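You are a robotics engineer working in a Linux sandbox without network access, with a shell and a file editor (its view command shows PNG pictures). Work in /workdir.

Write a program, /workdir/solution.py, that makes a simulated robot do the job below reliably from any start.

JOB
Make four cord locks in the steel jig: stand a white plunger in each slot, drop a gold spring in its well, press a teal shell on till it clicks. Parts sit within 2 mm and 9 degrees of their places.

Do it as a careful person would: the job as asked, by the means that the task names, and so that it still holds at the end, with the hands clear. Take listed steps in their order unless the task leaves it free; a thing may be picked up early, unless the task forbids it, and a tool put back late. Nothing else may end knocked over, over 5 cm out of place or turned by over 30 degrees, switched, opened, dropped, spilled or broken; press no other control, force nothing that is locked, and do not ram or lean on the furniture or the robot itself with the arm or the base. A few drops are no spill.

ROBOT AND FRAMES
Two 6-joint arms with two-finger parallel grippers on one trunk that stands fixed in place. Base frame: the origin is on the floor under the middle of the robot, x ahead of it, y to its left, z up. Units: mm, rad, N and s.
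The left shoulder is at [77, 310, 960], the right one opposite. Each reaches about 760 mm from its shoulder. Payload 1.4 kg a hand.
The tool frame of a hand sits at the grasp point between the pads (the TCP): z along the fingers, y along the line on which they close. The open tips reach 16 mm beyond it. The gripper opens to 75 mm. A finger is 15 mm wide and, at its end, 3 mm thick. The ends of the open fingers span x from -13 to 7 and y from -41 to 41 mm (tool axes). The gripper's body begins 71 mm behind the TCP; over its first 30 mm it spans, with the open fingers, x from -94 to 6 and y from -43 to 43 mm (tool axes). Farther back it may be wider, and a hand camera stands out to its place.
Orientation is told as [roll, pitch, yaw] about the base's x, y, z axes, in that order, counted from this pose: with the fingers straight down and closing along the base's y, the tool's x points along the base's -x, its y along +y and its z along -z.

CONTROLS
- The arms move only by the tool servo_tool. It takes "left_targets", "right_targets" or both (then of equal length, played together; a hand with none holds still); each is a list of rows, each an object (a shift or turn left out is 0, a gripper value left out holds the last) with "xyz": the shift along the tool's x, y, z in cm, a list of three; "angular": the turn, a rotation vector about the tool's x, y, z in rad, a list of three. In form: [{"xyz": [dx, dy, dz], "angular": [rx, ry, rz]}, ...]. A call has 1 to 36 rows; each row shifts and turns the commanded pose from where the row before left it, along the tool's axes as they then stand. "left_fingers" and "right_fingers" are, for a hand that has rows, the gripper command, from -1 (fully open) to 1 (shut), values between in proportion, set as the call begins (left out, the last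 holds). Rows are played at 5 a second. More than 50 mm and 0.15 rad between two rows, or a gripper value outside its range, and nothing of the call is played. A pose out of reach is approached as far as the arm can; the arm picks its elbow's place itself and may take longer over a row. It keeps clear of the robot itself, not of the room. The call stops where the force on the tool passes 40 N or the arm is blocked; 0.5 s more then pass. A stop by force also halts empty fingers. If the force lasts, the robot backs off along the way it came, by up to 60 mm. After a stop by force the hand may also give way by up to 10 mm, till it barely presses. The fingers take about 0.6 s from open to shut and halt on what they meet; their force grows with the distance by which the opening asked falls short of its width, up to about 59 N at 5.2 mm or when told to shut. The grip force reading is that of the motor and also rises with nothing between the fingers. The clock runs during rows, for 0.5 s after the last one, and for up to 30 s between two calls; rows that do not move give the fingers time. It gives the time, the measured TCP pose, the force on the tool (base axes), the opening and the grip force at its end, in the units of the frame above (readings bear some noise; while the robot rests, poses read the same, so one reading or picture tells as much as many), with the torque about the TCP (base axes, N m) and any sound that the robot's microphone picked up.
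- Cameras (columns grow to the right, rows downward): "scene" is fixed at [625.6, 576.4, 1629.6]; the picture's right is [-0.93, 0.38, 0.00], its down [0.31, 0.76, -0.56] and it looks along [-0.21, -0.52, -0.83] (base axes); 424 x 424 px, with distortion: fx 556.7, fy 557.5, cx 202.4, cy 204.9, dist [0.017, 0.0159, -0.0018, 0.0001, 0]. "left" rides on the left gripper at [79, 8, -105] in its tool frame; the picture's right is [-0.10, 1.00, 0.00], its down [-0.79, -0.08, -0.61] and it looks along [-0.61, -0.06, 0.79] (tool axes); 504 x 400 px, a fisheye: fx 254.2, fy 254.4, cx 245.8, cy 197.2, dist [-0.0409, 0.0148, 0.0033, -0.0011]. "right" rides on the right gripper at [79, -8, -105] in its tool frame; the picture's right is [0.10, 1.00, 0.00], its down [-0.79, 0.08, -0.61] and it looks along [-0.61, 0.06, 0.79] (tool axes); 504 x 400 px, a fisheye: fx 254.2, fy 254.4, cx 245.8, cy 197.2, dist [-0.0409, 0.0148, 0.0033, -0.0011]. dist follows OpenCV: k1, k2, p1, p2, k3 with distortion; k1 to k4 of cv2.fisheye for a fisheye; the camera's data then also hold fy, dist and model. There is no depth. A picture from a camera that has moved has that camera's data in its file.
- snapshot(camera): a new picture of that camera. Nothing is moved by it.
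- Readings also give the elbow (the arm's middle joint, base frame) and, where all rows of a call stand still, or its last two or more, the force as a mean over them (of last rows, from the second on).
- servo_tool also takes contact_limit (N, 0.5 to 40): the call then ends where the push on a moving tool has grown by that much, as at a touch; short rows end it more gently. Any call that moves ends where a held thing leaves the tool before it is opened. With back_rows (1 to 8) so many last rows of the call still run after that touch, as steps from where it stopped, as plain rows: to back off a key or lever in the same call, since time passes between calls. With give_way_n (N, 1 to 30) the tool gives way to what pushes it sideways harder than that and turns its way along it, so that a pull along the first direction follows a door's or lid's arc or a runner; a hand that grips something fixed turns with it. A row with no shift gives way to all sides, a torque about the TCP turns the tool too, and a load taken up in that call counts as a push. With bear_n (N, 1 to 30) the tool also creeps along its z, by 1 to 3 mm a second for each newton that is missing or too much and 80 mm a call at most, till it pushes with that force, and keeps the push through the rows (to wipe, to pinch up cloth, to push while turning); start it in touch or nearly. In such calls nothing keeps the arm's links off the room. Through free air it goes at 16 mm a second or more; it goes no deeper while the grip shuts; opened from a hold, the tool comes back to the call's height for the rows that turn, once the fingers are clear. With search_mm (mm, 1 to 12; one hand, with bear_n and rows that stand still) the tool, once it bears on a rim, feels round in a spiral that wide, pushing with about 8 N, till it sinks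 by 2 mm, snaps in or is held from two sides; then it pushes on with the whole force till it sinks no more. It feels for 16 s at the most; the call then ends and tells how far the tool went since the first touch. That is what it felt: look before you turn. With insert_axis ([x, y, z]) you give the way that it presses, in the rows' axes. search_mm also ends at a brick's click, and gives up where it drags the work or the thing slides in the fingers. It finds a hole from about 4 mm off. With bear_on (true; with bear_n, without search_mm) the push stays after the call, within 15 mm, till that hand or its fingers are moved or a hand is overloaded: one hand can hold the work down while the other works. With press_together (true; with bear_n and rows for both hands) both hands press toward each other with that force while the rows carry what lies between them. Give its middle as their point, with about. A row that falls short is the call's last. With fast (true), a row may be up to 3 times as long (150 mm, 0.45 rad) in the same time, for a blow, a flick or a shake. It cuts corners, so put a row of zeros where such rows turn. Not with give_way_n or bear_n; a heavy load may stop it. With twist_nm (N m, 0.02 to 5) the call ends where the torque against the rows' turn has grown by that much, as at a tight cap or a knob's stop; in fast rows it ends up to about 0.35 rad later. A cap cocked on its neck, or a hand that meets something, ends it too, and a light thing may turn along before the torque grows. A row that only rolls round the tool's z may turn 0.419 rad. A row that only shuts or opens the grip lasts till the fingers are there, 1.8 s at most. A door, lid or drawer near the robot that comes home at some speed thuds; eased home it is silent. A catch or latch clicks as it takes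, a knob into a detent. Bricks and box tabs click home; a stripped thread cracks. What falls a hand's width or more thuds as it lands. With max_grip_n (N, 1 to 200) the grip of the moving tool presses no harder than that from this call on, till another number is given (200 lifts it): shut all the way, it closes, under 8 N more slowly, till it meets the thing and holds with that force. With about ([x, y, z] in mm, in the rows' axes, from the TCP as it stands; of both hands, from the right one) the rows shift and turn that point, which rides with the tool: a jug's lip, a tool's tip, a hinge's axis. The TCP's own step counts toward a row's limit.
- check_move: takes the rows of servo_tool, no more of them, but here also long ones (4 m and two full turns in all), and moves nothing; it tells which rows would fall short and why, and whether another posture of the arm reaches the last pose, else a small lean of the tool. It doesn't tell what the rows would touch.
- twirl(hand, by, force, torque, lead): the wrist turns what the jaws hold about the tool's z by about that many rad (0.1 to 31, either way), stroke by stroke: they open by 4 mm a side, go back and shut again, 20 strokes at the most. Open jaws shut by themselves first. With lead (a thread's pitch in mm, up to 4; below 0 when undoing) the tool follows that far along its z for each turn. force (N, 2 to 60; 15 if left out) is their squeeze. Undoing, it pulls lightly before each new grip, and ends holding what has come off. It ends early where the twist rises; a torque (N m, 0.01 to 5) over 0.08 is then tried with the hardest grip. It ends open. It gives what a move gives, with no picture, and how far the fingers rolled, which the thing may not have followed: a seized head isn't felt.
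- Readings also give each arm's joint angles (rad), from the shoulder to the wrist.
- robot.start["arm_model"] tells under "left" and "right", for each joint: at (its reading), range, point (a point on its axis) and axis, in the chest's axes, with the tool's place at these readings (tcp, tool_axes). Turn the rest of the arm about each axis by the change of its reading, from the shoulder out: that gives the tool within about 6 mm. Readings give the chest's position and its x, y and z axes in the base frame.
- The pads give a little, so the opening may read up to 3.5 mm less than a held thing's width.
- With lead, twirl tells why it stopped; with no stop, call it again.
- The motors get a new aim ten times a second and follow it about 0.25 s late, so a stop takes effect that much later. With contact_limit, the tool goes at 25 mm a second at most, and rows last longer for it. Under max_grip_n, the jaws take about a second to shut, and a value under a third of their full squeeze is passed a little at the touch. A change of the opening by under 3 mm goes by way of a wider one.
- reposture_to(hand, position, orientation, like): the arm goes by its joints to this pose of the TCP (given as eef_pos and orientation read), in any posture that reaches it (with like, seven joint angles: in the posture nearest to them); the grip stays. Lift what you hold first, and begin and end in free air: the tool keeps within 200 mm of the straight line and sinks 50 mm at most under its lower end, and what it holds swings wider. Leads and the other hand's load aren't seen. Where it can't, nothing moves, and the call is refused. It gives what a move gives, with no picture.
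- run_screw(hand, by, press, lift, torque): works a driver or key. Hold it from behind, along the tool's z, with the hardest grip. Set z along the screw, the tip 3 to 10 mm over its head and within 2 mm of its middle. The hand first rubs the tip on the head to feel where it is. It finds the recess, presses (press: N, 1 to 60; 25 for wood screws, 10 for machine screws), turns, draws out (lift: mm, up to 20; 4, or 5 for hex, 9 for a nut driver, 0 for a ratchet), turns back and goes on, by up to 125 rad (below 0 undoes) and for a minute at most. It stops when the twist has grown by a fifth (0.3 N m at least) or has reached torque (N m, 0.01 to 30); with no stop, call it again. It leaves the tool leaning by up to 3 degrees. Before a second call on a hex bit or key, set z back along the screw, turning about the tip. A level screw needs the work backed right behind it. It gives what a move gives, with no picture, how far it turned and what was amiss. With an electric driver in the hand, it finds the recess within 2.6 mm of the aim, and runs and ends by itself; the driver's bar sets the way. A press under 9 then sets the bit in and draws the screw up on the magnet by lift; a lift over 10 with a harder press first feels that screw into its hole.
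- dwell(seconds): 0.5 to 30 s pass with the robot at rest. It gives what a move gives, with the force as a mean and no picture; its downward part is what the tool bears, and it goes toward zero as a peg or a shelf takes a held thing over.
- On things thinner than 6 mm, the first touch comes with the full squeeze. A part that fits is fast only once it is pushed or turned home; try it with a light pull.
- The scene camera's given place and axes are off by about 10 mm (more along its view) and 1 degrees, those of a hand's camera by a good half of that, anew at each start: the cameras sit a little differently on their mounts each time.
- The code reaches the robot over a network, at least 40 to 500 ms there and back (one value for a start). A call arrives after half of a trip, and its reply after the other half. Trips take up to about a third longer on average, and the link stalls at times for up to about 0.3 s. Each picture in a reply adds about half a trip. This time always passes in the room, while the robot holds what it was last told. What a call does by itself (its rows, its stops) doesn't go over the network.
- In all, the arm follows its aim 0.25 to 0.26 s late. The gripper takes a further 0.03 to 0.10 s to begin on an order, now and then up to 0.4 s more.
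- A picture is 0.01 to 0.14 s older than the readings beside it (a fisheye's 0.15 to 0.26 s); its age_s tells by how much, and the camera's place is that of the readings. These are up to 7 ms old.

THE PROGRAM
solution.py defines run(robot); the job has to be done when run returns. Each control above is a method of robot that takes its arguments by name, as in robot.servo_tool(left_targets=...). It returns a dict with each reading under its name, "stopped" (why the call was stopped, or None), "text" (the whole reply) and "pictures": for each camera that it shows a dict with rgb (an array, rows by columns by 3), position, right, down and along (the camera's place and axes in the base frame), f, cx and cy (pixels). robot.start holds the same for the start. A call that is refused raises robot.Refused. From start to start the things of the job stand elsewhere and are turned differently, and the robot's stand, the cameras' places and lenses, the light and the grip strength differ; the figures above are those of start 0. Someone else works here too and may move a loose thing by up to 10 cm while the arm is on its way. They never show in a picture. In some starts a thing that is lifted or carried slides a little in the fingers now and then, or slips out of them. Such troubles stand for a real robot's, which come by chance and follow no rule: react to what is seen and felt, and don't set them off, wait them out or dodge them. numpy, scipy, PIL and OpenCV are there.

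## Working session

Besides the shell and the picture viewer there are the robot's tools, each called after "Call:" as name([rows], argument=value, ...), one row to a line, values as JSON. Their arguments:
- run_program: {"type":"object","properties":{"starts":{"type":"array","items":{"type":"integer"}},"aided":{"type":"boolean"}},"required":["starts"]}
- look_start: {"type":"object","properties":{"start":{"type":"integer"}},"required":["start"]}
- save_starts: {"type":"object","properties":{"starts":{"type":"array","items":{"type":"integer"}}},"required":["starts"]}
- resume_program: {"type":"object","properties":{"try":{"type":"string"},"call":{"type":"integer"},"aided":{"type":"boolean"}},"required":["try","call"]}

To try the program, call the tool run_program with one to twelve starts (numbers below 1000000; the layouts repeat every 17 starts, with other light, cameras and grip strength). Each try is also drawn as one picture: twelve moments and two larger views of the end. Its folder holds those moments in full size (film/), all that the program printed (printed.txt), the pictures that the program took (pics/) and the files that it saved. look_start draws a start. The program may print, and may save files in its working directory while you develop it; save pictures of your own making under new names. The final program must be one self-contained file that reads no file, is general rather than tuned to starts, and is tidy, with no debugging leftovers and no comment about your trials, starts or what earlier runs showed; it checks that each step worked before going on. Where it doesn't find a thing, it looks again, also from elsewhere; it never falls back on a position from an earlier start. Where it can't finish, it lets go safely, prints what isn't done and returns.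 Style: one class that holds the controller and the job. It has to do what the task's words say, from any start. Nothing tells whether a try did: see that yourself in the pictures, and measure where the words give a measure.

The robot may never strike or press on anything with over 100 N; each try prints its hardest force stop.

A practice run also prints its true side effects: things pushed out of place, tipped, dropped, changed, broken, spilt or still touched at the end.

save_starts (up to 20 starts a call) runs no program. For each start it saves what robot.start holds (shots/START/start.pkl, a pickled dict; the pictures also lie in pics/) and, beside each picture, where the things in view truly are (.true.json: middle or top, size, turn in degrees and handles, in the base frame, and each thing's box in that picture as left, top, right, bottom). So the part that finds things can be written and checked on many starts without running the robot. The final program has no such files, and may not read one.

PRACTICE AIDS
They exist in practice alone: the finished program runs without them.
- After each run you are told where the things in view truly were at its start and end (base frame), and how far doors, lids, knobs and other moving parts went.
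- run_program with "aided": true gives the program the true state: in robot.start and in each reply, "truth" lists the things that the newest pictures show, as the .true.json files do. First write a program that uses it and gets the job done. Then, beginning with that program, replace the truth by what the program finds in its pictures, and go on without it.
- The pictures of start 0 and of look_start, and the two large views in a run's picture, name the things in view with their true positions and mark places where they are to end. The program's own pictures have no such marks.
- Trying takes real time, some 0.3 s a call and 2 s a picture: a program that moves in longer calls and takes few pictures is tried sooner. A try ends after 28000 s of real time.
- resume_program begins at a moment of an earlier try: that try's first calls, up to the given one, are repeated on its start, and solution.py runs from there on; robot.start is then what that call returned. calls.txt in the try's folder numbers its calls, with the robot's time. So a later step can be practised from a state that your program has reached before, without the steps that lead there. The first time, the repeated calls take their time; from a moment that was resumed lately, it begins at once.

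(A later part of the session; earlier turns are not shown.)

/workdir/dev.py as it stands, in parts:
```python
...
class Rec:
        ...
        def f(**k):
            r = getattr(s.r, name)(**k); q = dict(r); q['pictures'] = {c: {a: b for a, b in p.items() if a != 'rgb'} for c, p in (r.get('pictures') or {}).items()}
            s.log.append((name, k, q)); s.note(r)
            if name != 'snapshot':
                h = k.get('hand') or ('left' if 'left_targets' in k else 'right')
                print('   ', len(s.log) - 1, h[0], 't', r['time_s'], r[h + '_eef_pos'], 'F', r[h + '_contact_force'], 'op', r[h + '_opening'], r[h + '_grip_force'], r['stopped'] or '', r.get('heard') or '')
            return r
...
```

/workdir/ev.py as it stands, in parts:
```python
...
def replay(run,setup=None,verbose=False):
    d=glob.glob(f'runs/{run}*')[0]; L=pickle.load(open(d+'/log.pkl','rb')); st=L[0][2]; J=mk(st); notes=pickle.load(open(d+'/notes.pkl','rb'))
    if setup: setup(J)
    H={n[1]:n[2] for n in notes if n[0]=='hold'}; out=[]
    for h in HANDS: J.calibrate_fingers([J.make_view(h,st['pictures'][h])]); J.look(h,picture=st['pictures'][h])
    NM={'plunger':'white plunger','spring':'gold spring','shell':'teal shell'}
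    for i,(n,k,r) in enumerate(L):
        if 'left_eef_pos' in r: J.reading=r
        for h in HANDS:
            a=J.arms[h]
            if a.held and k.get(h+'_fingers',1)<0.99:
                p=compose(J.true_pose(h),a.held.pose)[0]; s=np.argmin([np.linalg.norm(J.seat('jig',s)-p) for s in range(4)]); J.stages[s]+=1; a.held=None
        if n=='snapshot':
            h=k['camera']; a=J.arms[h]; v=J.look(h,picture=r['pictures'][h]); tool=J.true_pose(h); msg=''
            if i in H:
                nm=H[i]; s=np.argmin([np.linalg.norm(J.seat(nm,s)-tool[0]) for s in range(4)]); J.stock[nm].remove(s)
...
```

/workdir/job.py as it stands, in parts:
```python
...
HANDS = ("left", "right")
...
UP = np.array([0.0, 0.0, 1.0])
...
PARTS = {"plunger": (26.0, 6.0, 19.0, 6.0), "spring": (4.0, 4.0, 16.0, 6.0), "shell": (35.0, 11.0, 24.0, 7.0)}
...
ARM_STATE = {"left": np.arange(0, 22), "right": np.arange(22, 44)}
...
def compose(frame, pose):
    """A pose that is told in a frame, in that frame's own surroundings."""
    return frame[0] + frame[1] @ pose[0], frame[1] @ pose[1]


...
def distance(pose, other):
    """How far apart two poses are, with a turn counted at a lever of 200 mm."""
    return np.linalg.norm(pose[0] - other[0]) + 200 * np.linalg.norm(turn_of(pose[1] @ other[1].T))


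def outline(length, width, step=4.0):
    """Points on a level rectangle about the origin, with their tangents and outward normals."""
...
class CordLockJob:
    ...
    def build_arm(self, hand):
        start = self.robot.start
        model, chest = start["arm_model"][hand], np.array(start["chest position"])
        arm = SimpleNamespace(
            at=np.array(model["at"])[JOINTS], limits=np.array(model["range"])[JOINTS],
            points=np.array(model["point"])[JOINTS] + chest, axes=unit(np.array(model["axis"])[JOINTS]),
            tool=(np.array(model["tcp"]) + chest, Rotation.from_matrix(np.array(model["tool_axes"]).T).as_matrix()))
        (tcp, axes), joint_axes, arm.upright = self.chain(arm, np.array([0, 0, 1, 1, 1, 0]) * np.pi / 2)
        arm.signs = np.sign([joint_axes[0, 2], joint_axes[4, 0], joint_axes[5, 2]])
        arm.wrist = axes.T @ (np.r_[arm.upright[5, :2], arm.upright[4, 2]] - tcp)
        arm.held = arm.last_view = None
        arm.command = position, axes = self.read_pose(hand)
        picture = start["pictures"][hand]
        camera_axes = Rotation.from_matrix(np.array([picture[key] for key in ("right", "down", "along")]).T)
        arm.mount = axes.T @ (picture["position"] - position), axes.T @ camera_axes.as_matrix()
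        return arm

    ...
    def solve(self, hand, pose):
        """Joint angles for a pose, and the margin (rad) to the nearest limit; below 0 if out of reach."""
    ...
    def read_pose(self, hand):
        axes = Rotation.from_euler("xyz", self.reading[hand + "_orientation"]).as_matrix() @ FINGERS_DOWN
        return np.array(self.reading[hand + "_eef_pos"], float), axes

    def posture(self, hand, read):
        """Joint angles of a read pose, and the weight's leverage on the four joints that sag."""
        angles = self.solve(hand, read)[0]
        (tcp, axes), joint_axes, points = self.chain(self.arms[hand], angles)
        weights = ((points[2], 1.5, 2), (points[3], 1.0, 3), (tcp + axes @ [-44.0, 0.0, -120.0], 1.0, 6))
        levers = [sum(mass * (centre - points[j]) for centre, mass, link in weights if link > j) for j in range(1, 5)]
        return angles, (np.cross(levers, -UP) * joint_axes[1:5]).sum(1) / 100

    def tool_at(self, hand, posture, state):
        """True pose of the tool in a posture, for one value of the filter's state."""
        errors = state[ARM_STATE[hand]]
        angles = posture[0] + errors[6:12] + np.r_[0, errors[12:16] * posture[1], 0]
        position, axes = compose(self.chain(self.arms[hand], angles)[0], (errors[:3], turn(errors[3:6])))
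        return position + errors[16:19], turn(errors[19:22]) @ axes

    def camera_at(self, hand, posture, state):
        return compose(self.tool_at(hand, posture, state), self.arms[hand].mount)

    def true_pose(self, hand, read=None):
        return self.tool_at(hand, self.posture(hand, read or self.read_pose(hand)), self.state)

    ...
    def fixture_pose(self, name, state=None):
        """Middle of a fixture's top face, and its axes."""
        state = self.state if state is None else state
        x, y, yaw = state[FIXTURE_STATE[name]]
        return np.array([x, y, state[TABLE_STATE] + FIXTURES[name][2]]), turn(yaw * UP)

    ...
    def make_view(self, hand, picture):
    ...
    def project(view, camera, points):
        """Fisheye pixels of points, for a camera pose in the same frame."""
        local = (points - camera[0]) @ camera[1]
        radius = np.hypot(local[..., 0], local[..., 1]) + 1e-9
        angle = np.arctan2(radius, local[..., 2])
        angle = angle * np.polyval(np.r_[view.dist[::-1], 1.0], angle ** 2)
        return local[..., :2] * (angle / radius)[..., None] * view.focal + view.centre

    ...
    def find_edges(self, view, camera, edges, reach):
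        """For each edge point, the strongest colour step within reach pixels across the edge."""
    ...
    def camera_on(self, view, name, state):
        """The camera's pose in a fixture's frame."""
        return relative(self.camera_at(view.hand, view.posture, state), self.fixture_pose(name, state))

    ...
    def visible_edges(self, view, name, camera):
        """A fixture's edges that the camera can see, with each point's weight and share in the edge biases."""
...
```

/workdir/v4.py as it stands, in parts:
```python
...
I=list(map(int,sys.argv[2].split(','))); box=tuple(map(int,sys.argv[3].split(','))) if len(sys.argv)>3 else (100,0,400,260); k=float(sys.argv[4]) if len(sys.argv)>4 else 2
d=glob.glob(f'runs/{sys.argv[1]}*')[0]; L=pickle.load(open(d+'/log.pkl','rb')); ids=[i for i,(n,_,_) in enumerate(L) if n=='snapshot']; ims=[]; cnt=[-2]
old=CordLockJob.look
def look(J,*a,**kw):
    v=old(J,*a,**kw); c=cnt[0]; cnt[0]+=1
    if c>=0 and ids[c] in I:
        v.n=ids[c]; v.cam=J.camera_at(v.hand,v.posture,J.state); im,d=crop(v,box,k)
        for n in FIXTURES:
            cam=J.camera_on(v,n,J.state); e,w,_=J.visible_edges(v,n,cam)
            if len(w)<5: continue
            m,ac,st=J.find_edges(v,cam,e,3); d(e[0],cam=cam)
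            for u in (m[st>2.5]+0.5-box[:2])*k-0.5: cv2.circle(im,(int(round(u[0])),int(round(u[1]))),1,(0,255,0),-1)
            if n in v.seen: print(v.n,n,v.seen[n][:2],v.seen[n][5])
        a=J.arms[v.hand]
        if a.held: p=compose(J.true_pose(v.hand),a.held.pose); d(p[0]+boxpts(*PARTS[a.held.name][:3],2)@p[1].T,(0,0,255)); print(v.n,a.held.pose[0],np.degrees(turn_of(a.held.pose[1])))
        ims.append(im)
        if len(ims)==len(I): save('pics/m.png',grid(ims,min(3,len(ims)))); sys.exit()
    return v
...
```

```bash
cd /workdir; cat > off.py <<'E'
import pickle, json, glob, copy, sys, numpy as np, cv2, time
from types import SimpleNamespace
import job
from job import *
np.set_printoptions(suppress=True,linewidth=200,precision=2)
def save(name,im): cv2.imwrite(name,np.clip(im,0,255).astype(np.uint8)[...,::-1])
def mk(st): return CordLockJob(SimpleNamespace(start=st))
def grid(ims,cols):
    ims=list(ims); h=max(i.shape[0] for i in ims); w=max(i.shape[1] for i in ims)
    ims=[np.pad(i,((0,h-i.shape[0]),(0,w-i.shape[1]),(0,0))) for i in ims]
    while len(ims)%cols: ims.append(ims[0]*0)
    return np.vstack([np.hstack(ims[i:i+cols]) for i in range(0,len(ims),cols)])
class U(pickle.Unpickler):
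    def find_class(s,m,n): return getattr(job,n) if m.startswith('<') else super().find_class(m,n)
class Run:
    def __init__(s,name):
        s.dir=sorted(glob.glob(f'runs/{name}')+glob.glob(f'runs/{name}_*'))[0]; s.L=pickle.load(open(s.dir+'/log.pkl','rb')); s.N={}; s.order=[]
        for n in U(open(s.dir+'/notes.pkl','rb')).load():
            if n[0]=='look': s.N[n[1]]=n; s.order.append(n[1])
        s.J=mk(s.L[0][2])
    def pic(s,i,cam):
        p=dict(s.L[i][2]['pictures'][cam])
        if 'rgb' not in p: p['rgb']=cv2.imread(f'{s.dir}/pics/{i+1:03d}_{cam}.png')[...,::-1]
        return p
    def restore(s,i):
        J=s.J; n=s.N[i]; J.state=n[3].copy(); J.spread=n[6].copy(); a=J.arms[n[2]]; a.mount=n[4]; a.command=n[5]
        J.stages,J.stock,a.held,J.found=copy.deepcopy(n[7][:4])
    def view(s,i,before=False):
        J=s.J; n=s.N[i]; J.reading=next(r for _,_,r in s.L[i::-1] if 'left_eef_pos' in r); s.restore(i)
        if before:
            k=s.order.index(i); p=s.N[s.order[k-1]]; J.state=p[3].copy(); J.spread=p[6].copy()
            j=next((j for j in s.order[k-1::-1] if s.N[j][2]==n[2]),None)
            J.arms[n[2]].last_view=SimpleNamespace(read=s.read(j,n[2]),matched=set(J.found)) if j else None
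        v=J.make_view(n[2],s.pic(i,n[2])); v.followed=set(); v.cam=J.camera_at(v.hand,v.posture,J.state); v.truth=s.L[i][2].get('truth'); v.tool=J.true_pose(v.hand); v.n=i; return v
    def read(s,i,hand):
        J=s.J; old=J.reading; J.reading=next(r for _,_,r in s.L[i::-1] if 'left_eef_pos' in r); p=J.read_pose(hand); J.reading=old; return p
def crop(v,box=(190,90,320,220),k=5,gamma=0.8):
    im=cv2.resize(v.image[box[1]:box[3],box[0]:box[2]],None,fx=k,fy=k,interpolation=cv2.INTER_CUBIC); im=np.ascontiguousarray(255*(np.clip(im,0,255)/255)**gamma)
    cv2.putText(im,str(getattr(v,'n','')),(3,15),0,0.5,(255,255,0))
    def draw(P,col=(255,0,0),cam=None,r=1):
        for u in (CordLockJob.project(v,cam or v.cam,np.array(P,float).reshape(-1,3))+0.5-box[:2])*k-0.5: cv2.circle(im,(int(round(u[0])),int(round(u[1]))),r,col,-1)
    return im,draw
def boxpts(L,W,H,step=1.5):
    o=outline(L+4,W+4,step)[0]*[L/(L+4),W/(W+4),1]; c=np.array([(a*L/2,b*W/2,z) for a in (-1,1) for b in (-1,1) for z in np.arange(0,H,step)])
    return np.vstack([o,o+H*UP,c])
def overlay(R,i,box=(100,0,400,260),k=2,v=None):
    J=R.J; v=v or R.view(i); v.cam=J.camera_at(v.hand,v.posture,J.state); im,d=crop(v,box,k)
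    for n in J.found:
        cam=J.camera_on(v,n,J.state); e,w,_=J.visible_edges(v,n,cam)
        if len(w)<5: continue
        m,ac,st=J.find_edges(v,cam,e,3); d(e[0],cam=cam)
        for u in (m[st>2.5]+0.5-box[:2])*k-0.5: cv2.circle(im,(int(round(u[0])),int(round(u[1]))),1,(0,255,0),-1)
    a=J.arms[v.hand]
    if a.held: p=compose(J.true_pose(v.hand),a.held.pose); d(p[0]+boxpts(*PARTS[a.held.name][:3],2)@p[1].T,(0,0,255))
    return im
E
cat > o1.py <<'E'
from off import *
# o1.py run:i,run:i ... [box] [k] [cols]
items=[a.split(':') for a in sys.argv[1].split(',')]; box=tuple(map(int,sys.argv[2].split(','))) if len(sys.argv)>2 else (0,0,504,400); k=float(sys.argv[3]) if len(sys.argv)>3 else 1; cols=int(sys.argv[4]) if len(sys.argv)>4 else 3
Rs={}; ims=[]
for r,i in items:
    r=r or last; last=r
    R=Rs.setdefault(r,None) or Run(r.replace('/','_start')); Rs[r]=R; ims.append(overlay(R,int(i),box,k))
save('pics/m.png',grid(ims,min(cols,len(ims))))
E
python3 o1.py 009/2:80,009/7:177,009/3:46,009/4:116 60,0,440,260 2 2
```

```text
[ WARN:0@0.338] global loadsave.cpp:275 findDecoder imread_('runs/009_start7/pics/178_left.png'): can't open/read file: check file path/integrity
Traceback (most recent call last):
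  File "/workdir/o1.py", line 7, in <module>
    R=Rs.setdefault(r,None) or Run(r.replace('/','_start')); Rs[r]=R; ims.append(overlay(R,int(i),box,k))
                                                                                 ~~~~~~~^^^^^^^^^^^^^^^^
  File "/workdir/off.py", line 47, in overlay
    J=R.J; v=v or R.view(i); v.cam=J.camera_at(v.hand,v.posture,J.state); im,d=crop(v,box,k)
                  ~~~~~~^^^
  File "/workdir/off.py", line 34, in view
    v=J.make_view(n[2],s.pic(i,n[2])); v.followed=set(); v.cam=J.camera_at(v.hand,v.posture,J.state); v.truth=s.L[i][2].get('truth'); v.tool=J.true_pose(v.hand); v.n=i; return v
                       ~~~~~^^^^^^^^
  File "/workdir/off.py", line 23, in pic
    if 'rgb' not in p: p['rgb']=cv2.imread(f'{s.dir}/pics/{i+1:03d}_{cam}.png')[...,::-1]
                                ~~~~~~~~~~~~~~~~~~~~~~~~~~~~~~~~~~~~~~~~~~~~~~~^^^^^^^^^^
TypeError: 'NoneType' object is not subscriptable
```

View /workdir/pics/m.png

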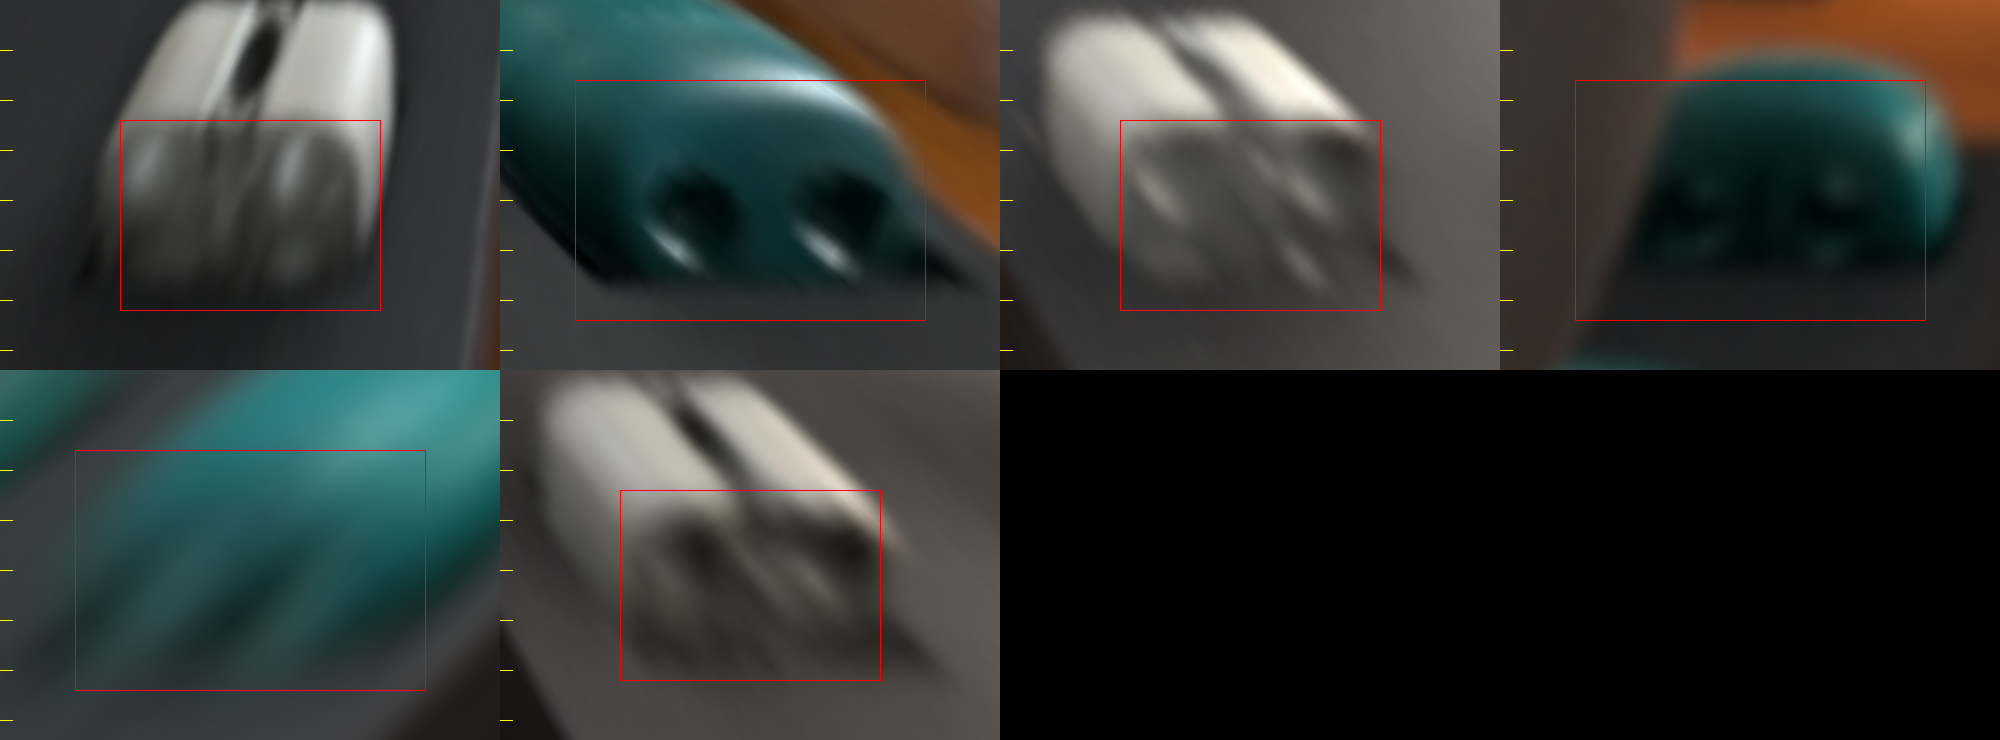

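```bash
cd /workdir; ls runs/009_start7/pics | tr '\n' ' ' | cut -c1-1500; echo; ls runs/009_start1/pics | wc -l;  ls runs/009_start1/pics | tail -5; ls runs/009_start7; tail -3 runs/009_start7/calls.txt | cut -c1-200
```

```text
000_left.json 000_left.png 000_right.json 000_right.png 000_scene.json 000_scene.png 003_left.json 003_left.png 006_left.json 006_left.png 008_left.json 008_left.png 011_left.json 011_left.png 015_right.json 015_right.png 017_right.json 017_right.png 020_right.json 020_right.png 022_right.json 022_right.png 026_left.json 026_left.png 028_left.json 028_left.png 037_left.json 037_left.png 039_left.json 039_left.png 041_left.json 041_left.png 044_left.json 044_left.png 048_left.json 048_left.png 051_left.json 051_left.png 060_left.json 060_left.png 066_left.json 066_left.png 069_left.json 069_left.png 071_left.json 071_left.png 076_left.json 076_left.png 081_left.json 081_left.png 083_left.json 083_left.png 089_left.json 089_left.png 092_left.json 092_left.png 094_left.json 094_left.png 099_left.json 099_left.png 101_left.json 101_left.png 104_left.json 104_left.png 108_left.json 108_left.png 109_left.json 109_left.png 111_left.json 111_left.png 112_left.json 112_left.png 122_left.json 122_left.png 125_left.json 125_left.png 128_left.json 128_left.png 129_left.json 129_left.png 133_left.json 133_left.png 138_left.json 138_left.png 140_left.json 140_left.png 144_left.json 144_left.png 146_left.json 146_left.png 148_left.json 148_left.png 150_left.json 150_left.png 155_left.json 155_left.png 157_left.json 157_left.png 164_left.json 164_left.png 166_left.json 166_left.png 168_left.json 168_left.png 170_left.json 170_left.png 175_left.json 175_left.png 180_left.json 180_left.png 182

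282
480_right.png
486_right.json
486_right.png
499_right.json
499_right.png
calls.txt
film
film.png
log.pkl
notes.pkl
pics
printed.txt
solution.py
176 207.0 s servo_tool
177 207.3 s snapshot
178 207.9 s snapshot
```

```bash
cd /workdir; python3 - <<'E'
import re
s=open('off.py').read()
s=s.replace("""p['rgb']=cv2.imread(f'{s.dir}/pics/{i+1:03d}_{cam}.png')[...,::-1]""","""p['rgb']=cv2.imread(s.files[s.snaps.index(i)])[...,::-1]""")
s=s.replace("""        s.J=mk(s.L[0][2])
""","""        s.J=mk(s.L[0][2]); s.snaps=[i for i,l in enumerate(s.L) if l[0]=='snapshot']
        s.files=sorted((f for f in glob.glob(s.dir+'/pics/*.png') if int(f.split('/')[-1].split('_')[0])),key=lambda f:int(f.split('/')[-1].split('_')[0]))
        if len(s.files)!=len(s.snaps): print('pics',len(s.files),'snaps',len(s.snaps))
""")
open('off.py','w').write(s)
E
python3 o1.py 009/2:80,009/7:177,009/3:46,009/4:116 60,0,440,260 2 2; python3 -c "
from off import *
R=Run('009_start1'); print(len(R.files),len(R.snaps)); print(R.snaps[:40]); print([f[-14:-4] for f in R.files[:40]])"
```

```text
138 138
[3, 5, 7, 9, 12, 14, 16, 18, 21, 23, 26, 28, 30, 34, 36, 45, 47, 49, 53, 57, 59, 62, 64, 66, 70, 72, 75, 77, 79, 83, 87, 89, 92, 94, 96, 100, 102, 106, 108, 113]
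['s/003_left', 's/006_left', 's/008_left', 's/010_left', '/014_right', '/016_right', '/019_right', '/021_right', 's/025_left', 's/027_left', 's/031_left', 's/033_left', 's/036_left', 's/040_left', 's/043_left', 's/053_left', 's/055_left', 's/058_left', 's/062_left', 's/067_left', 's/070_left', 's/073_left', 's/075_left', 's/078_left', 's/082_left', 's/085_left', 's/088_left', 's/090_left', 's/093_left', 's/097_left', 's/102_left', 's/104_left', 's/108_left', 's/110_left', 's/112_left', 's/117_left', 's/119_left', 's/124_left', 's/126_left', 's/131_left']
```

View /workdir/pics/m.png

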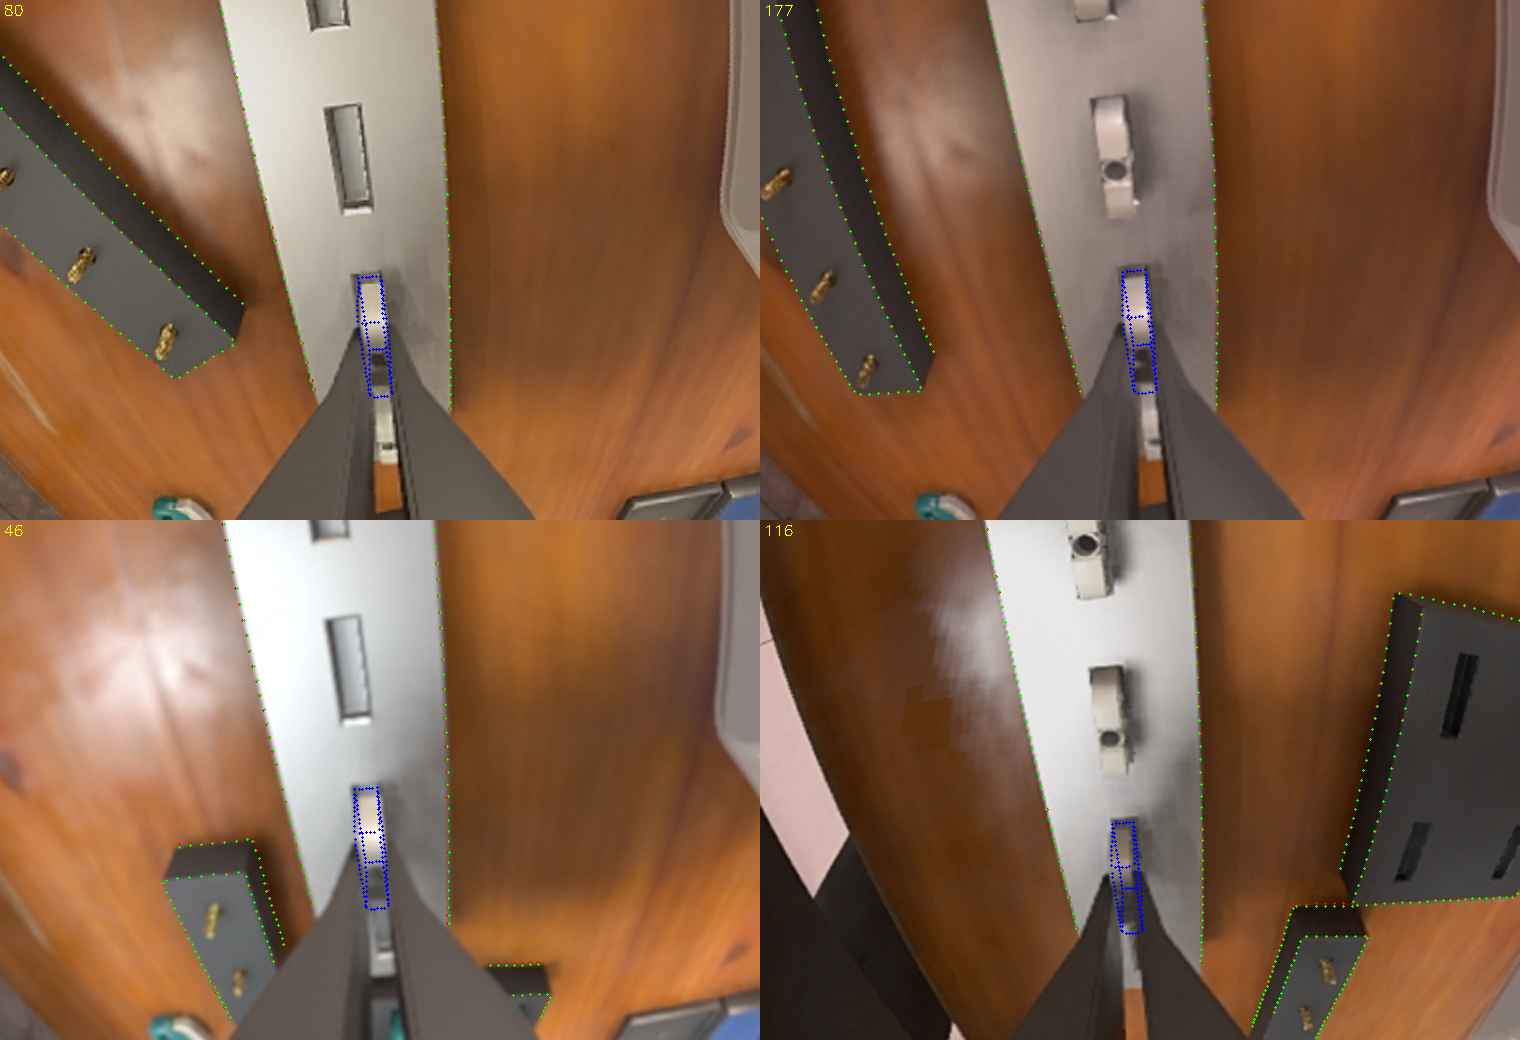

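```bash
cd /workdir; for s in 8 16 12; do echo == $s; grep -vE "^ +(File|raise|self|go|def|except|view|try|J\.)" runs/009_start$s/printed.txt | tail -14 | cut -c1-200; done; python3 - <<'E'
from off import *
for r in ('009_start8','009_start16','009_start12'):
    R=Run(r)
    for i,(n,k,x) in list(enumerate(R.L))[-8:]:
        if 'left_eef_pos' in x: R.J.reading=x; print(r,i,x['left_joint angles'],R.J.solve('left',R.J.read_pose('left')), x['left_orientation'])
E
```

```text
== 8
    34 l t 53.3 [441.9, 97.6, 795.2] F [0.5, -1.0, -0.8] op 4.7 53.3  
  look 35 l plunger plu:0.96/0.5 spr:0.99/0.5 0.1s foot [-30.72 -23.08   7.83] ERR plunger [-0.95 -0.72  0.33] true [445.0, 102.0, 775.0] -84.0 0
    36 l t 54.6 [441.9, 97.9, 819.9] F [0.2, -0.1, -1.6] op 4.7 53.1  
    37 l t 55.7 [441.5, 98.9, 871.3] F [-0.8, 0.0, -1.3] op 4.7 53.3  
    38 l t 57.7 [453.8, -84.8, 877.1] F [-4.5, 4.5, -1.2] op 4.7 52.8  
  look 39 l jig jig!:0.17/12.0 spr!:0.40/7.4 she!:0.41/3.9 0.5s foot [-20.28   5.57  85.12] ERR plunger [ 9.33 10.22 12.22] true [449.0, -71.0, 843.0] -91.0 2
Traceback (most recent call last):
<run_path>.Setback: the jig fixture has moved

END stages [0, 0, 0, 0] calls 40
== 16
    275 l t 301.7 [376.2, 49.7, 794.9] F [0.9, -0.8, -1.1] op 2.2 52.7  
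  look 276 l spring spr:0.97/1.4 plu:1.00/1.3 jig:0.83/0.3 0.2s foot [54.1  -0.51  8.18] ERR spring [-0.19  0.73  1.18] true [376.0, 59.0, 773.0] 111.0 0
    277 l t 303.1 [376.6, 49.5, 820.0] F [0.5, -0.1, -2.6] op 2.2 53.1  
    278 l t 304.1 [376.0, 49.9, 871.1] F [-0.6, 0.5, -1.4] op 2.2 52.7  
    279 l t 305.8 [518.2, 5.0, 877.4] F [-4.9, 3.2, -0.5] op 2.2 52.9  
  look 280 l jig jig!:0.52/13.2 spr!:0.13/4.2 she!:0.31/0.7 0.6s foot [22.91 -4.28 86.1 ] ERR spring [11.49  4.29 13.7 ] true [508.0, 18.0, 841.0] 90.0 2
Traceback (most recent call last):
<run_path>.Setback: the jig fixture has moved

END stages [1, 2, 1, 1] calls 281
== 12
PLAN ('shell', [0, 1, 2, 3]) (namespace(hand='left', endwise=False, tilt=0.44, cost=0.1458), 2, 2) 0.7s
    314 r t 360.2 [415.4, 15.2, 834.8] F [0.7, -0.2, -1.7] op 11.4 0.0  
    315 r t 361.1 [413.5, 15.2, 867.0] F [1.5, 1.6, -1.3] op 11.4 0.0  
    316 r t 364.8 [255.5, -463.1, 977.7] F [1.9, -1.6, 0.5] op 11.4 0.1  
    317 l t 369.1 [484.2, -76.7, 880.2] F [-4.0, 3.1, -0.1] op 21.9 0.1  
  look 318 l shell she!:0.65/8.1 0.2s 
Traceback (most recent call last):
<run_path>.Setback: the shell fixture has moved

END stages [2, 2, 2, 2] calls 319
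009_start8 32 [0.454, 0.691, 0.0, 1.702, 0.508, 1.278, -0.944] (array([ 0.45,  0.69,  1.7 ,  0.51,  1.28, -0.94]), np.float64(0.6553141270438096)) [0.029, -0.375, -1.438]
009_start8 34 [0.456, 0.665, 0.0, 1.686, 0.552, 1.279, -0.944] (array([ 0.46,  0.67,  1.69,  0.55,  1.28, -0.94]), np.float64(0.6475211873046279)) [0.03, -0.374, -1.44]
009_start8 36 [0.454, 0.62, 0.0, 1.651, 0.632, 1.278, -0.944] (array([ 0.45,  0.62,  1.65,  0.63,  1.28, -0.94]), np.float64(0.6309609990847929)) [0.03, -0.374, -1.44]
009_start8 37 [0.454, 0.545, 0.0, 1.553, 0.805, 1.278, -0.946] (array([ 0.45,  0.54,  1.56,  0.8 ,  1.28, -0.95]), np.float64(0.5825696364493387)) [0.03, -0.374, -1.44]
009_start8 38 [0.75, 1.14, 0.0, 0.483, 1.211, 1.314, -0.756] (array([ 0.75,  1.14,  0.48,  1.21,  1.32, -0.76]), np.float64(0.04591682993685707)) [0.035, -0.396, -1.553]
009_start16 273 [0.677, 0.606, 0.0, 1.861, 0.367, 1.649, 0.25] (array([0.68, 0.61, 1.86, 0.37, 1.65, 0.25]), np.float64(0.7340324288798565)) [-0.003, -0.317, -0.414]
009_start16 275 [0.675, 0.576, 0.0, 1.843, 0.414, 1.649, 0.25] (array([0.67, 0.58, 1.84, 0.42, 1.65, 0.25]), np.float64(0.7257134085330952)) [-0.003, -0.317, -0.414]
009_start16 277 [0.675, 0.527, 0.0, 1.806, 0.499, 1.649, 0.248] (array([0.67, 0.53, 1.81, 0.5 , 1.65, 0.25]), np.float64(0.7076005744972462)) [-0.003, -0.317, -0.414]
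009_start16 278 [0.675, 0.445, 0.0, 1.71, 0.681, 1.648, 0.246] (array([0.67, 0.44, 1.71, 0.68, 1.65, 0.25]), np.float64(0.6594782603081633)) [-0.002, -0.316, -0.416]
009_start16 279 [0.578, 1.131, 0.0, 0.494, 1.182, 1.536, -0.202] (array([ 0.58,  1.14,  0.48,  1.19,  1.54, -0.2 ]), np.float64(0.0471966710928529)) [0.035, -0.333, -0.792]
009_start12 311 [-0.56, 0.08, 0.0, 1.724, 1.292, 1.552, -0.614] (array([-0.56,  0.08,  1.72,  1.29,  1.55, -0.62]), np.float64(0.21373310373065604)) [0.01, -0.049, -0.054]
009_start12 312 [-0.56, 0.08, 0.0, 1.724, 1.292, 1.552, -0.614] (array([-0.56,  0.08,  1.72,  1.29,  1.55, -0.62]), np.float64(0.21373310373065604)) [0.01, -0.049, -0.054]
009_start12 314 [-0.56, 0.08, 0.0, 1.724, 1.292, 1.552, -0.614] (array([-0.56,  0.08,  1.72,  1.29,  1.55, -0.62]), np.float64(0.21373310373065604)) [0.01, -0.049, -0.054]
009_start12 315 [-0.56, 0.08, 0.0, 1.724, 1.292, 1.552, -0.614] (array([-0.56,  0.08,  1.72,  1.29,  1.55, -0.62]), np.float64(0.21373310373065604)) [0.01, -0.049, -0.054]
009_start12 316 [-0.56, 0.08, 0.0, 1.724, 1.292, 1.552, -0.614] (array([-0.56,  0.08,  1.72,  1.29,  1.55, -0.62]), np.float64(0.21335914369635003)) [0.01, -0.049, -0.054]
009_start12 317 [0.686, 1.079, 0.0, 0.611, 1.042, 1.278, -0.648] (array([ 0.69,  1.08,  0.61,  1.04,  1.28, -0.65]), np.float64(0.1102684898339495)) [0.033, -0.497, -1.403]
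```

```bash
cd /workdir; grep -nE "^ +(45[4-9]|46[0-9]) |look (45[4-9]|46)" runs/009_start14/printed.txt | cut -c1-220; python3 - <<'E'
from off import *
R=Run('009_start14')
for i in range(452,len(R.L)):
    x=R.L[i][2]
    if x.get('truth'): print(i,[(t['centre'],t['yaw'],t['tilt']) for t in x['truth'] if t['name']=='teal shell' and t['centre'][1]<-200])
print(R.L[463][1]); print(R.L[463][2]['text'][:600]);print(R.L[464][2]['text'][:400])
E
```

```text
466:    454 r t 509.9 [540.4, -295.9, 790.5] F [-3.4, 0.1, 0.1] op 22.1 0.1  
467:    455 r t 511.1 [540.5, -296.3, 779.3] F [-4.0, 0.2, 0.4] op 22.1 0.0  
468:    456 r t 512.1 [541.3, -297.6, 779.6] F [-3.7, -0.7, 0.6] op 22.1 0.0  
469:  look 457 r shell she:1.00/0.6 spr:0.99/0.7 0.1s 
470:    458 r t 514.2 [541.7, -296.5, 779.8] F [-0.6, -0.2, 0.0] op 9.7 54.2  
471:  look 459 r shell she:1.00/1.6 spr:0.99/0.5 0.1s 
472:    460 r t 516.3 [541.7, -296.1, 792.6] F [0.0, -0.2, -0.2] op 9.7 53.9  
473:  look 461 r shell she:1.00/1.3 spr:0.99/0.4 0.1s foot [-30.53  23.58   6.11] ERR shell [ 0.27 -0.28  1.11] true [542.0, -296.0, 775.0] -113.0 0
474:    462 r t 517.8 [543.1, -295.2, 818.0] F [-1.8, -1.1, -1.6] op 9.7 53.7  
475:    463 r t 518.9 [542.8, -293.9, 863.4] F [0.2, -1.1, -1.1] op 0.1 41.2  
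476:    464 r t 520.0 [541.6, -290.6, 863.2] F [3.8, 0.7, -0.2] op 0.1 41.4 stopped in row 2 (right hand): the held thing left the tool; the commanded pose is now the measured one 
452 [([543.0, -296.0, 763.0], -113.0, 0), ([587.0, -314.0, 763.0], -113.0, 0)]
453 [([543.0, -296.0, 763.0], -113.0, 0), ([587.0, -314.0, 763.0], -113.0, 0)]
454 [([543.0, -296.0, 763.0], -113.0, 0), ([587.0, -314.0, 763.0], -113.0, 0)]
455 [([543.0, -296.0, 763.0], -113.0, 0), ([587.0, -314.0, 763.0], -113.0, 0)]
456 [([543.0, -296.0, 763.0], -113.0, 0), ([587.0, -314.0, 763.0], -113.0, 0)]
457 [([543.0, -296.0, 763.0], -113.0, 0), ([587.0, -314.0, 763.0], -113.0, 0)]
458 [([543.0, -296.0, 763.0], -113.0, 0), ([587.0, -314.0, 763.0], -113.0, 0)]
459 [([543.0, -296.0, 763.0], -113.0, 0), ([587.0, -314.0, 763.0], -113.0, 0)]
460 [([542.0, -296.0, 775.0], -113.0, 0), ([587.0, -314.0, 763.0], -113.0, 0)]
461 [([542.0, -296.0, 775.0], -113.0, 0), ([587.0, -314.0, 763.0], -113.0, 0)]
462 [([544.0, -295.0, 800.0], -113.0, 0), ([587.0, -314.0, 763.0], -113.0, 0)]
463 [([539.0, -295.0, 763.0], -116.0, 33), ([587.0, -314.0, 763.0], -113.0, 0)]
464 [([539.0, -295.0, 763.0], -116.0, 33), ([587.0, -314.0, 763.0], -113.0, 0)]
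{'right_targets': [{'xyz': [-0.6908408117334571, 0.11757699676364745, -2.199011056903622], 'angular': [-0.000529584132916034, 0.0029610464878545347, -0.0012638754911970314]}, {'xyz': [-0.684475299516978, 0.11787296688543032, -2.200984900842723], 'angular': [-0.0005295841329160135, 0.002961046487854466, -0.0012638754911969716]}]}
time_s: 518.9
left_eef_pos: [253.6, 458.2, 976.0]
left_orientation: [-0.028, 0.033, -0.03]
left_contact_force: [-1.3, 0.0, -0.6]
left_ft_torque: [0.01, -0.04, -0.01]
left_opening: 11.8
left_grip_force: 0.1
left_joint angles: [-0.586, 0.087, 0.0, 1.758, 1.34, 1.567, -0.616]
left_elbow: [92.9, 322.2, 1221.2]
right_eef_pos: [542.8, -293.9, 863.4]
right_orientation: [0.012, -0.253, 1.147]
right_contact_force: [0.2, -1.1, -1.1]
right_ft_torque: [0.01, -0.04, -0.01]
right_opening: 0.1
right_grip_force: 41.2
right_joint angles: [0.012, 0.897, 0.0, 0.976, 1.171, 1.337, -1.124]
right_elbow: [286.2, -29
time_s: 520.0
left_eef_pos: [253.7, 458.2, 976.0]
left_orientation: [-0.028, 0.033, -0.031]
left_contact_force: [0.9, 0.7, 0.3]
left_ft_torque: [0.0, 0.05, -0.01]
left_opening: 11.8
left_grip_force: 0.0
left_joint angles: [-0.586, 0.087, 0.0, 1.758, 1.34, 1.567, -0.616]
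left_elbow: [92.9, 322.2, 1221.2]
right_eef_pos: [541.6, -290.6, 863.2]
right_orientation: [0.019, -0.241, 1.112]
right_contact_f
```

```bash
cd /workdir; python3 - <<'E'
from off import *
for r in ('009_start8','009_start16','009_start12','009_start5','009_start1','009_start14'):
    R=Run(r); J0=mk(R.L[0][2]); out=[]
    for i in R.snaps:
        h=R.L[i][1]['camera']; p=R.L[i][2]['pictures'][h]; c=compose(R.read(i,h),J0.arms[h].mount); d=np.array(p['position'])-c[0]
        if np.linalg.norm(d)>0.7: out.append(f"{i}:{np.round(d,1)}")
    print(r,len(R.snaps),' '.join(out))
print({k:v for k,v in R.L[i][2].items() if k not in('truth','pictures')}, {k:v for k,v in p.items()})
E
```

```text
009_start8 16 5:[-0.8  0.3 -0.1] 7:[-0.1 -0.8  0.2] 23:[-0.6 -0.3 -0.9] 39:[-0.9  0.4 -0.2]
009_start16 81 12:[-0.4 -0.4  0.4] 14:[-0.4 -0.1  0.6] 16:[-0.2  0.2  0.7] 20:[-0.7  0.3  0.5] 22:[-0.8  0.3  0.4] 26:[-1.   0.3  0.5] 28:[-0.9  0.6  0.5] 30:[-0.7  0.7  0.3] 34:[-1.1 -0.   0.9] 36:[-1.   0.5  0.4] 45:[-1.   0.4  0.4] 51:[-1.   0.7  0.7] 53:[-1.   0.5  0.4] 55:[-0.9  0.4  0.5] 59:[-1.   0.6  0.6] 63:[-1.1  0.5  0.4] 65:[-0.9  0.5  0.6] 71:[-0.8  0.4  0.7] 73:[-0.6  0.2  0.6] 75:[-0.7  0.5  0.5] 79:[-1.   0.2  0.9] 81:[-1.4  0.4  0.8] 90:[-0.4  0.8  1. ] 97:[-1.1  0.5  0.6] 99:[-1.2  0.3  0.1] 101:[-0.9  0.9  0.3] 105:[-0.8  0.5  0.2] 136:[-0.1 -0.5  0.5] 145:[ 0.3 -0.8  0.2] 147:[ 0.4 -0.9 -0.3] 197:[-0.3 -0.6 -0.3] 212:[-0.5  0.3  0.5] 219:[-0.5  0.3  0.6] 225:[-0.5 -0.1  0.7] 229:[-0.3  0.3  0.6] 231:[-0.3  0.7  0.8] 240:[0.3 0.8 1.5] 253:[-0.7  0.2  0.5] 255:[-0.6  0.5  0.4] 258:[-0.5  0.2  0.5] 280:[-1.   0.5 -0.5]
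009_start12 100 66:[0.7 0.3 0.1] 141:[ 0.4 -0.1  0.6] 164:[0.8 0.  0.3] 227:[0.5 0.2 0.5] 284:[ 0.6 -0.6  0.1] 286:[ 0.1 -1.1  0. ] 289:[-0.1 -0.7  0.1] 291:[-0.1 -0.7  0. ] 293:[ 0.5 -0.8 -0.1] 297:[-0.  -0.9 -0.1] 299:[-0.  -0.9 -0.2] 306:[-0.  -1.  -0.2] 308:[ 0.1 -0.7  0.1] 310:[ 0.3 -0.7 -0.2] 313:[-0.  -0.7  0. ]
009_start5 153 19:[-1.  -0.5  0. ] 21:[-1.  -0.3  0.2] 28:[-1.  -0.5 -0.2] 30:[-1.5 -0.3  0.1] 32:[-1.  -0.4  0.1] 36:[-0.7 -0.4  0.3] 38:[-1.  -0.3  0.3] 47:[-1.2 -0.4  0.1] 54:[-1.5 -0.  -0. ] 57:[-1.1 -0.2  0.1] 59:[-1.1 -0.2  0.3] 61:[-1.1 -0.5  0.4] 69:[-1.2 -0.4 -0.2] 71:[-1.2 -0.5  0.2] 73:[-0.9 -0.5 -0.2] 75:[-0.9  0.1 -0. ] 77:[-1.6 -0.3 -0. ] 79:[-1.  -0.2 -0.2] 81:[-0.8 -0.5  0.3] 85:[-1.2 -0.3 -0. ] 106:[-0.6 -0.8 -0.5] 160:[-0.4  0.3  0.7] 228:[-0.9  0.1 -0.3] 239:[-0.9  0.1  0.4] 285:[ 0.3 -0.2  1. ] 336:[-0.2 -0.7  0.2] 343:[-0.5 -0.5 -0.1] 373:[-0.3 -0.3  0.7] 420:[ 0.6 -1.   0.3] 422:[ 0.7 -1.2  0.1] 428:[ 0.6 -0.7  0.3] 430:[ 0.8 -1.2  0.6] 437:[ 0.9 -0.5 -0.2] 439:[ 0.8 -1.1  0. ] 441:[ 0.7 -0.9  0.3] 445:[-1.3 -0.5  0.3] 447:[-1.2 -0.7  0.1] 456:[-1.4 -0.4  0.5] 462:[-0.9 -0.3  0.4] 469:[-1.6 -0.2  0.2] 481:[-1.4 -0.5  0.3] 485:[ 0.6 -0.6  0. ] 487:[ 0.7 -0.9  0.2] 495:[ 0.8 -0.9 -0.1] 497:[ 0.8 -0.9 -0.3] 499:[ 0.6 -0.7  0.3] 501:[ 0.9 -0.8 -0. ] 505:[-1.4 -0.4  0.2] 507:[-1.  -0.4 -0.1] 516:[-0.8 -0.2  0.6] 522:[-1.2 -0.5  0.1] 533:[-1.4 -0.3  0.1] 537:[ 0.8 -1.2 -0.3] 539:[ 0.5 -0.7 -0.1] 544:[ 0.3 -0.8 -0.1] 546:[ 0.6 -1.  -0.2] 548:[ 0.5 -1.  -0.2] 552:[-1.  -0.3 -0.1] 554:[-1.3 -0.5 -0.2] 563:[-1.4 -0.7 -0.2] 570:[-1.2 -0.5 -0.2] 577:[-1.5 -0.7 -0.1] 589:[-0.9 -0.5 -0.3]
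009_start1 138 12:[-0.2 -0.7 -0.6] 16:[ 1.   0.1 -0.2] 277:[ 0.7  0.5 -0.2] 279:[ 0.8  0.2 -0.7] 284:[ 0.9 -0.  -0.2] 290:[ 1.1  0.  -0.3] 292:[ 0.7  0.3 -0.3] 294:[ 0.7  0.  -0.4] 300:[ 0.9  0.2 -0.3] 307:[ 1.   0.3 -0.3] 309:[ 0.5  0.1 -0.5] 312:[ 0.9  0.4 -0.5] 316:[ 1.2  1.5 -0.6] 318:[ 1.2  1.4 -0.3] 321:[ 1.   1.2 -0.5] 326:[ 1.2  1.2 -0.3] 328:[ 1.1  1.2 -0.3] 330:[ 1.3  1.5 -0.3] 332:[ 0.9  1.4 -0.3] 336:[ 1.1  1.3 -0.1] 338:[ 1.   1.3 -0.3] 341:[ 0.8  1.2 -0.4] 352:[ 1.   1.5 -0.3] 356:[ 1.   1.2 -0.3] 358:[ 1.1  1.2 -0.2] 361:[ 1.1  1.6 -0.7] 363:[ 0.9  1.  -0.6] 365:[ 1.3  1.2 -0.4] 369:[ 1.2  1.2 -0.4] 371:[ 1.3  1.1 -0.5] 375:[ 1.2  1.4 -0.6] 387:[ 1.2  1.2 -0.3] 391:[ 1.1  1.3 -0.4] 393:[ 1.1  1.1 -0.6] 396:[ 1.2  1.  -0.3] 398:[ 1.3  0.9 -0.7] 400:[ 1.4  1.4 -0.3] 404:[ 1.4  1.3 -0.2] 406:[ 1.1  1.2 -0.4] 409:[ 1.2  1.2 -0.1] 420:[ 1.1  1.2 -0.5] 424:[ 1.1  1.  -0.7] 426:[ 1.2  1.2 -0.1] 429:[ 1.2  1.4 -0.6] 431:[ 1.1  1.4 -0.5] 433:[ 1.   1.2 -0.4] 437:[ 1.3  1.3 -0.6] 439:[ 1.4  1.  -0.4] 445:[ 1.   1.3 -0.6] 457:[ 0.9  1.4 -0.4]
009_start14 122 7:[-0.   0.1  0.7] 20:[0.3 1.7 0.4] 22:[-0.4  1.9  0.1] 28:[0.4 2.  0. ] 30:[ 0.2  1.6 -0.2] 32:[0.6 1.8 0.1] 89:[0.4 1.7 0. ] 91:[ 0.5  1.7 -0.3] 97:[ 0.5  1.3 -0.1] 103:[0.3 1.5 0.1] 110:[ 0.6  1.6 -0.2] 113:[ 0.5  1.6 -0. ] 114:[ 0.5  1.6 -0. ] 116:[0.6 1.4 0.1] 124:[0.5 1.4 0.1] 127:[ 0.5  1.4 -0.3] 129:[ 0.6  1.6 -0.1] 137:[ 0.3  1.5 -0.1] 141:[ 0.4  1.5 -0.3] 148:[0.4 1.5 0.3] 151:[ 0.1  1.3 -0. ] 153:[ 0.4  1.3 -0.4] 156:[ 0.5  1.5 -0.1] 159:[ 0.5  0.9 -0.3] 161:[ 0.7  1.6 -0.2] 165:[ 0.4  1.4 -0.2] 169:[-0.1  1.6 -0.4] 171:[-0.2  1.5 -0.1] 176:[0.1 1.8 0.2] 180:[0.2 1.9 0.2] 182:[0.4 1.9 0.2] 184:[ 0.1  1.7 -0.4] 186:[ 0.2  1.7 -0.3] 213:[ 0.6  0.4 -0.3] 221:[ 0.4  0.7 -0.3] 223:[ 0.3  0.8 -0.2] 225:[ 0.6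  0.5 -0.1] 242:[0.5 0.3 0.6] 264:[ 0.7  0.8 -0.3] 285:[-0.  -0.1 -0.8] 301:[ 0.7  0.5 -0.4] 303:[ 0.3  0.5 -0.6] 314:[ 0.5  0.5 -0.5] 316:[ 0.6  0.5 -0.4] 318:[ 0.5  0.4 -0.2] 342:[ 0.7  1.  -0.2] 344:[0.5 1.1 0.1] 353:[ 1.1  1.  -0. ] 360:[0.6 1.1 0. ] 367:[0.7 1.3 0.2] 369:[0.6 1.1 0.2] 371:[0.6 1.3 0.3] 393:[0.5 0.6 0.5] 416:[ 0.6  1.4 -0.3] 418:[ 0.6  1.  -0.1] 422:[ 0.8  1.1 -0.2] 424:[ 0.5  1.3 -0.2] 426:[0.5 1.2 0.4] 432:[ 0.2  0.4 -0.5] 451:[ 0.6  1.1 -0.3] 453:[ 0.7  0.8 -0.3] 457:[ 0.4  1.1 -0.3] 459:[ 0.6  0.9 -0.2] 461:[ 0.7  1.2 -0.3]
{'stopped': None, 'text': 'taken', 'taken': ''} {'position': array([ 506.8, -392.3,  874.3]), 'right': array([-0.95,  0.32, -0.01]), 'down': array([0.19, 0.58, 0.79]), 'along': array([ 0.26,  0.75, -0.61]), 'f': 254.2, 'cx': 245.8, 'cy': 197.2, 'fy': 254.4, 'dist': array([-0.04,  0.01,  0.  , -0.  ]), 'model': 'fisheye', 'age_s': 0.202}
```

```bash
cd /workdir; cat > t15.py <<'E'
from off import *
for r in sys.argv[1:]:
    R=Run(r); J=R.J; print(r)
    for k,i in enumerate(R.order):
        if i<20 or R.N[R.order[k-1]][1]<0: continue
        h=R.N[i][2]; prev=next((j for j in R.order[k-1::-1] if R.N[j][2]==h),None)
        if prev is None: continue
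        rd=R.read(i,h)
        if distance(rd,R.read(prev,h))<150: continue
        R.restore(i); post=J.posture(h,rd); s1=J.state.copy(); s0=R.N[R.order[k-1]][3].copy(); P0=R.N[R.order[k-1]][6]
        s0[ARM_STATE[h][16:]]=0
        fx=min(J.found,key=lambda n:np.linalg.norm(J.fixture_pose(n)[0]-rd[0]))
        f=lambda s: J.tool_at(h,post,s)[0]-J.fixture_pose(fx,s)[0]
        G=np.stack([(f(s0+e)-f(s0))/1e-4 for e in np.eye(len(s0))*1e-4],1); sg=np.sqrt(np.diag(G@P0@G.T))
        d=f(s1)-f(s0)
        if np.linalg.norm(d)>4: print(' ',i,h[0],fx[:3],'q',post[0],'innov',np.round(d,1),'sig',np.round(sg,1))
    for h in HANDS: print('  ',h,np.round(J.state[ARM_STATE[h]][:3],1),np.round(np.degrees(J.state[ARM_STATE[h]][3:16]),1))
E
python3 t15.py 009_start1 009_start5 009_start14 009_start12 009_start16
```

```text
009_start1
   left [ 0.3 -0.8  1.4] [-0.5 -0.  -0.1 -0.9 -0.6 -0.1 -0.6  1.6  1.4  0.1  0.   0.2  0. ]
   right [ 0.8  0.2 -1.1] [ 0.6  0.3 -0.2  2.  -0.4 -0.9 -3.3  1.4 -3.1  0.   0.1  0.3  0.1]
009_start5
   left [ 1.2 -0.5 -2.3] [ 0.2  0.2  0.2  1.  -1.9  0.8 -2.1 -0.7 -2.4  0.1  0.   0.3  0.3]
   right [ 1.6 -0.  -1.5] [ 0.3  0.4 -0.2 -0.7 -1.5 -0.3  0.2  0.9 -2.9  0.1  0.3  0.3  0.3]
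009_start14
  20 r plu q [ 0.66  1.18  0.49  1.15  0.97 -1.02] innov [ 3.2 -1.6 -1.9] sig [2.9 3.6 3.4]
   left [ 0.4 -0.8  0.1] [ 0.1 -0.3 -0.1  0.9 -1.  -0.1 -1.2  0.4  1.9  0.1 -0.  -0.  -0. ]
   right [ 1.6  0.3 -1.2] [-0.2  0.1 -0.1 -0.9 -0.5 -0.4 -0.5 -0.1 -1.6  0.   0.2  0.2  0.7]
009_start12
   left [ 0.5 -0.2 -0.4] [-0.4  0.2 -0.1 -1.5 -0.9  0.7  1.9  0.8  1.5  0.1  0.1 -0.2  0.4]
   right [ 1.6  1.5 -0.6] [-0.  -0.4 -0.1  2.  -0.8  0.3 -1.7  0.8 -0.1  0.   0.   0.2  0. ]
009_start16
  20 r plu q [ 0.99  1.07  0.64  1.04  1.53 -0.17] innov [-2.3 -3.7  1.7] sig [2.  2.  2.9]
  125 l jig q [ 0.59  1.13  0.49  1.32  1.39 -0.97] innov [-1.6  3.2 -2. ] sig [1.7 1.9 2.5]
   left [ 1.1 -1.  -1.3] [ 0.1  0.4  0.  -0.6 -1.6  1.   2.  -1.  -0.1  0.1  0.   0.8  0.3]
   right [ 2.7 -0.2 -2.6] [ 0.2 -0.2 -0.  -0.3 -1.3 -0.   1.3 -1.  -0.4  0.1  0.2  1.   0.4]
```

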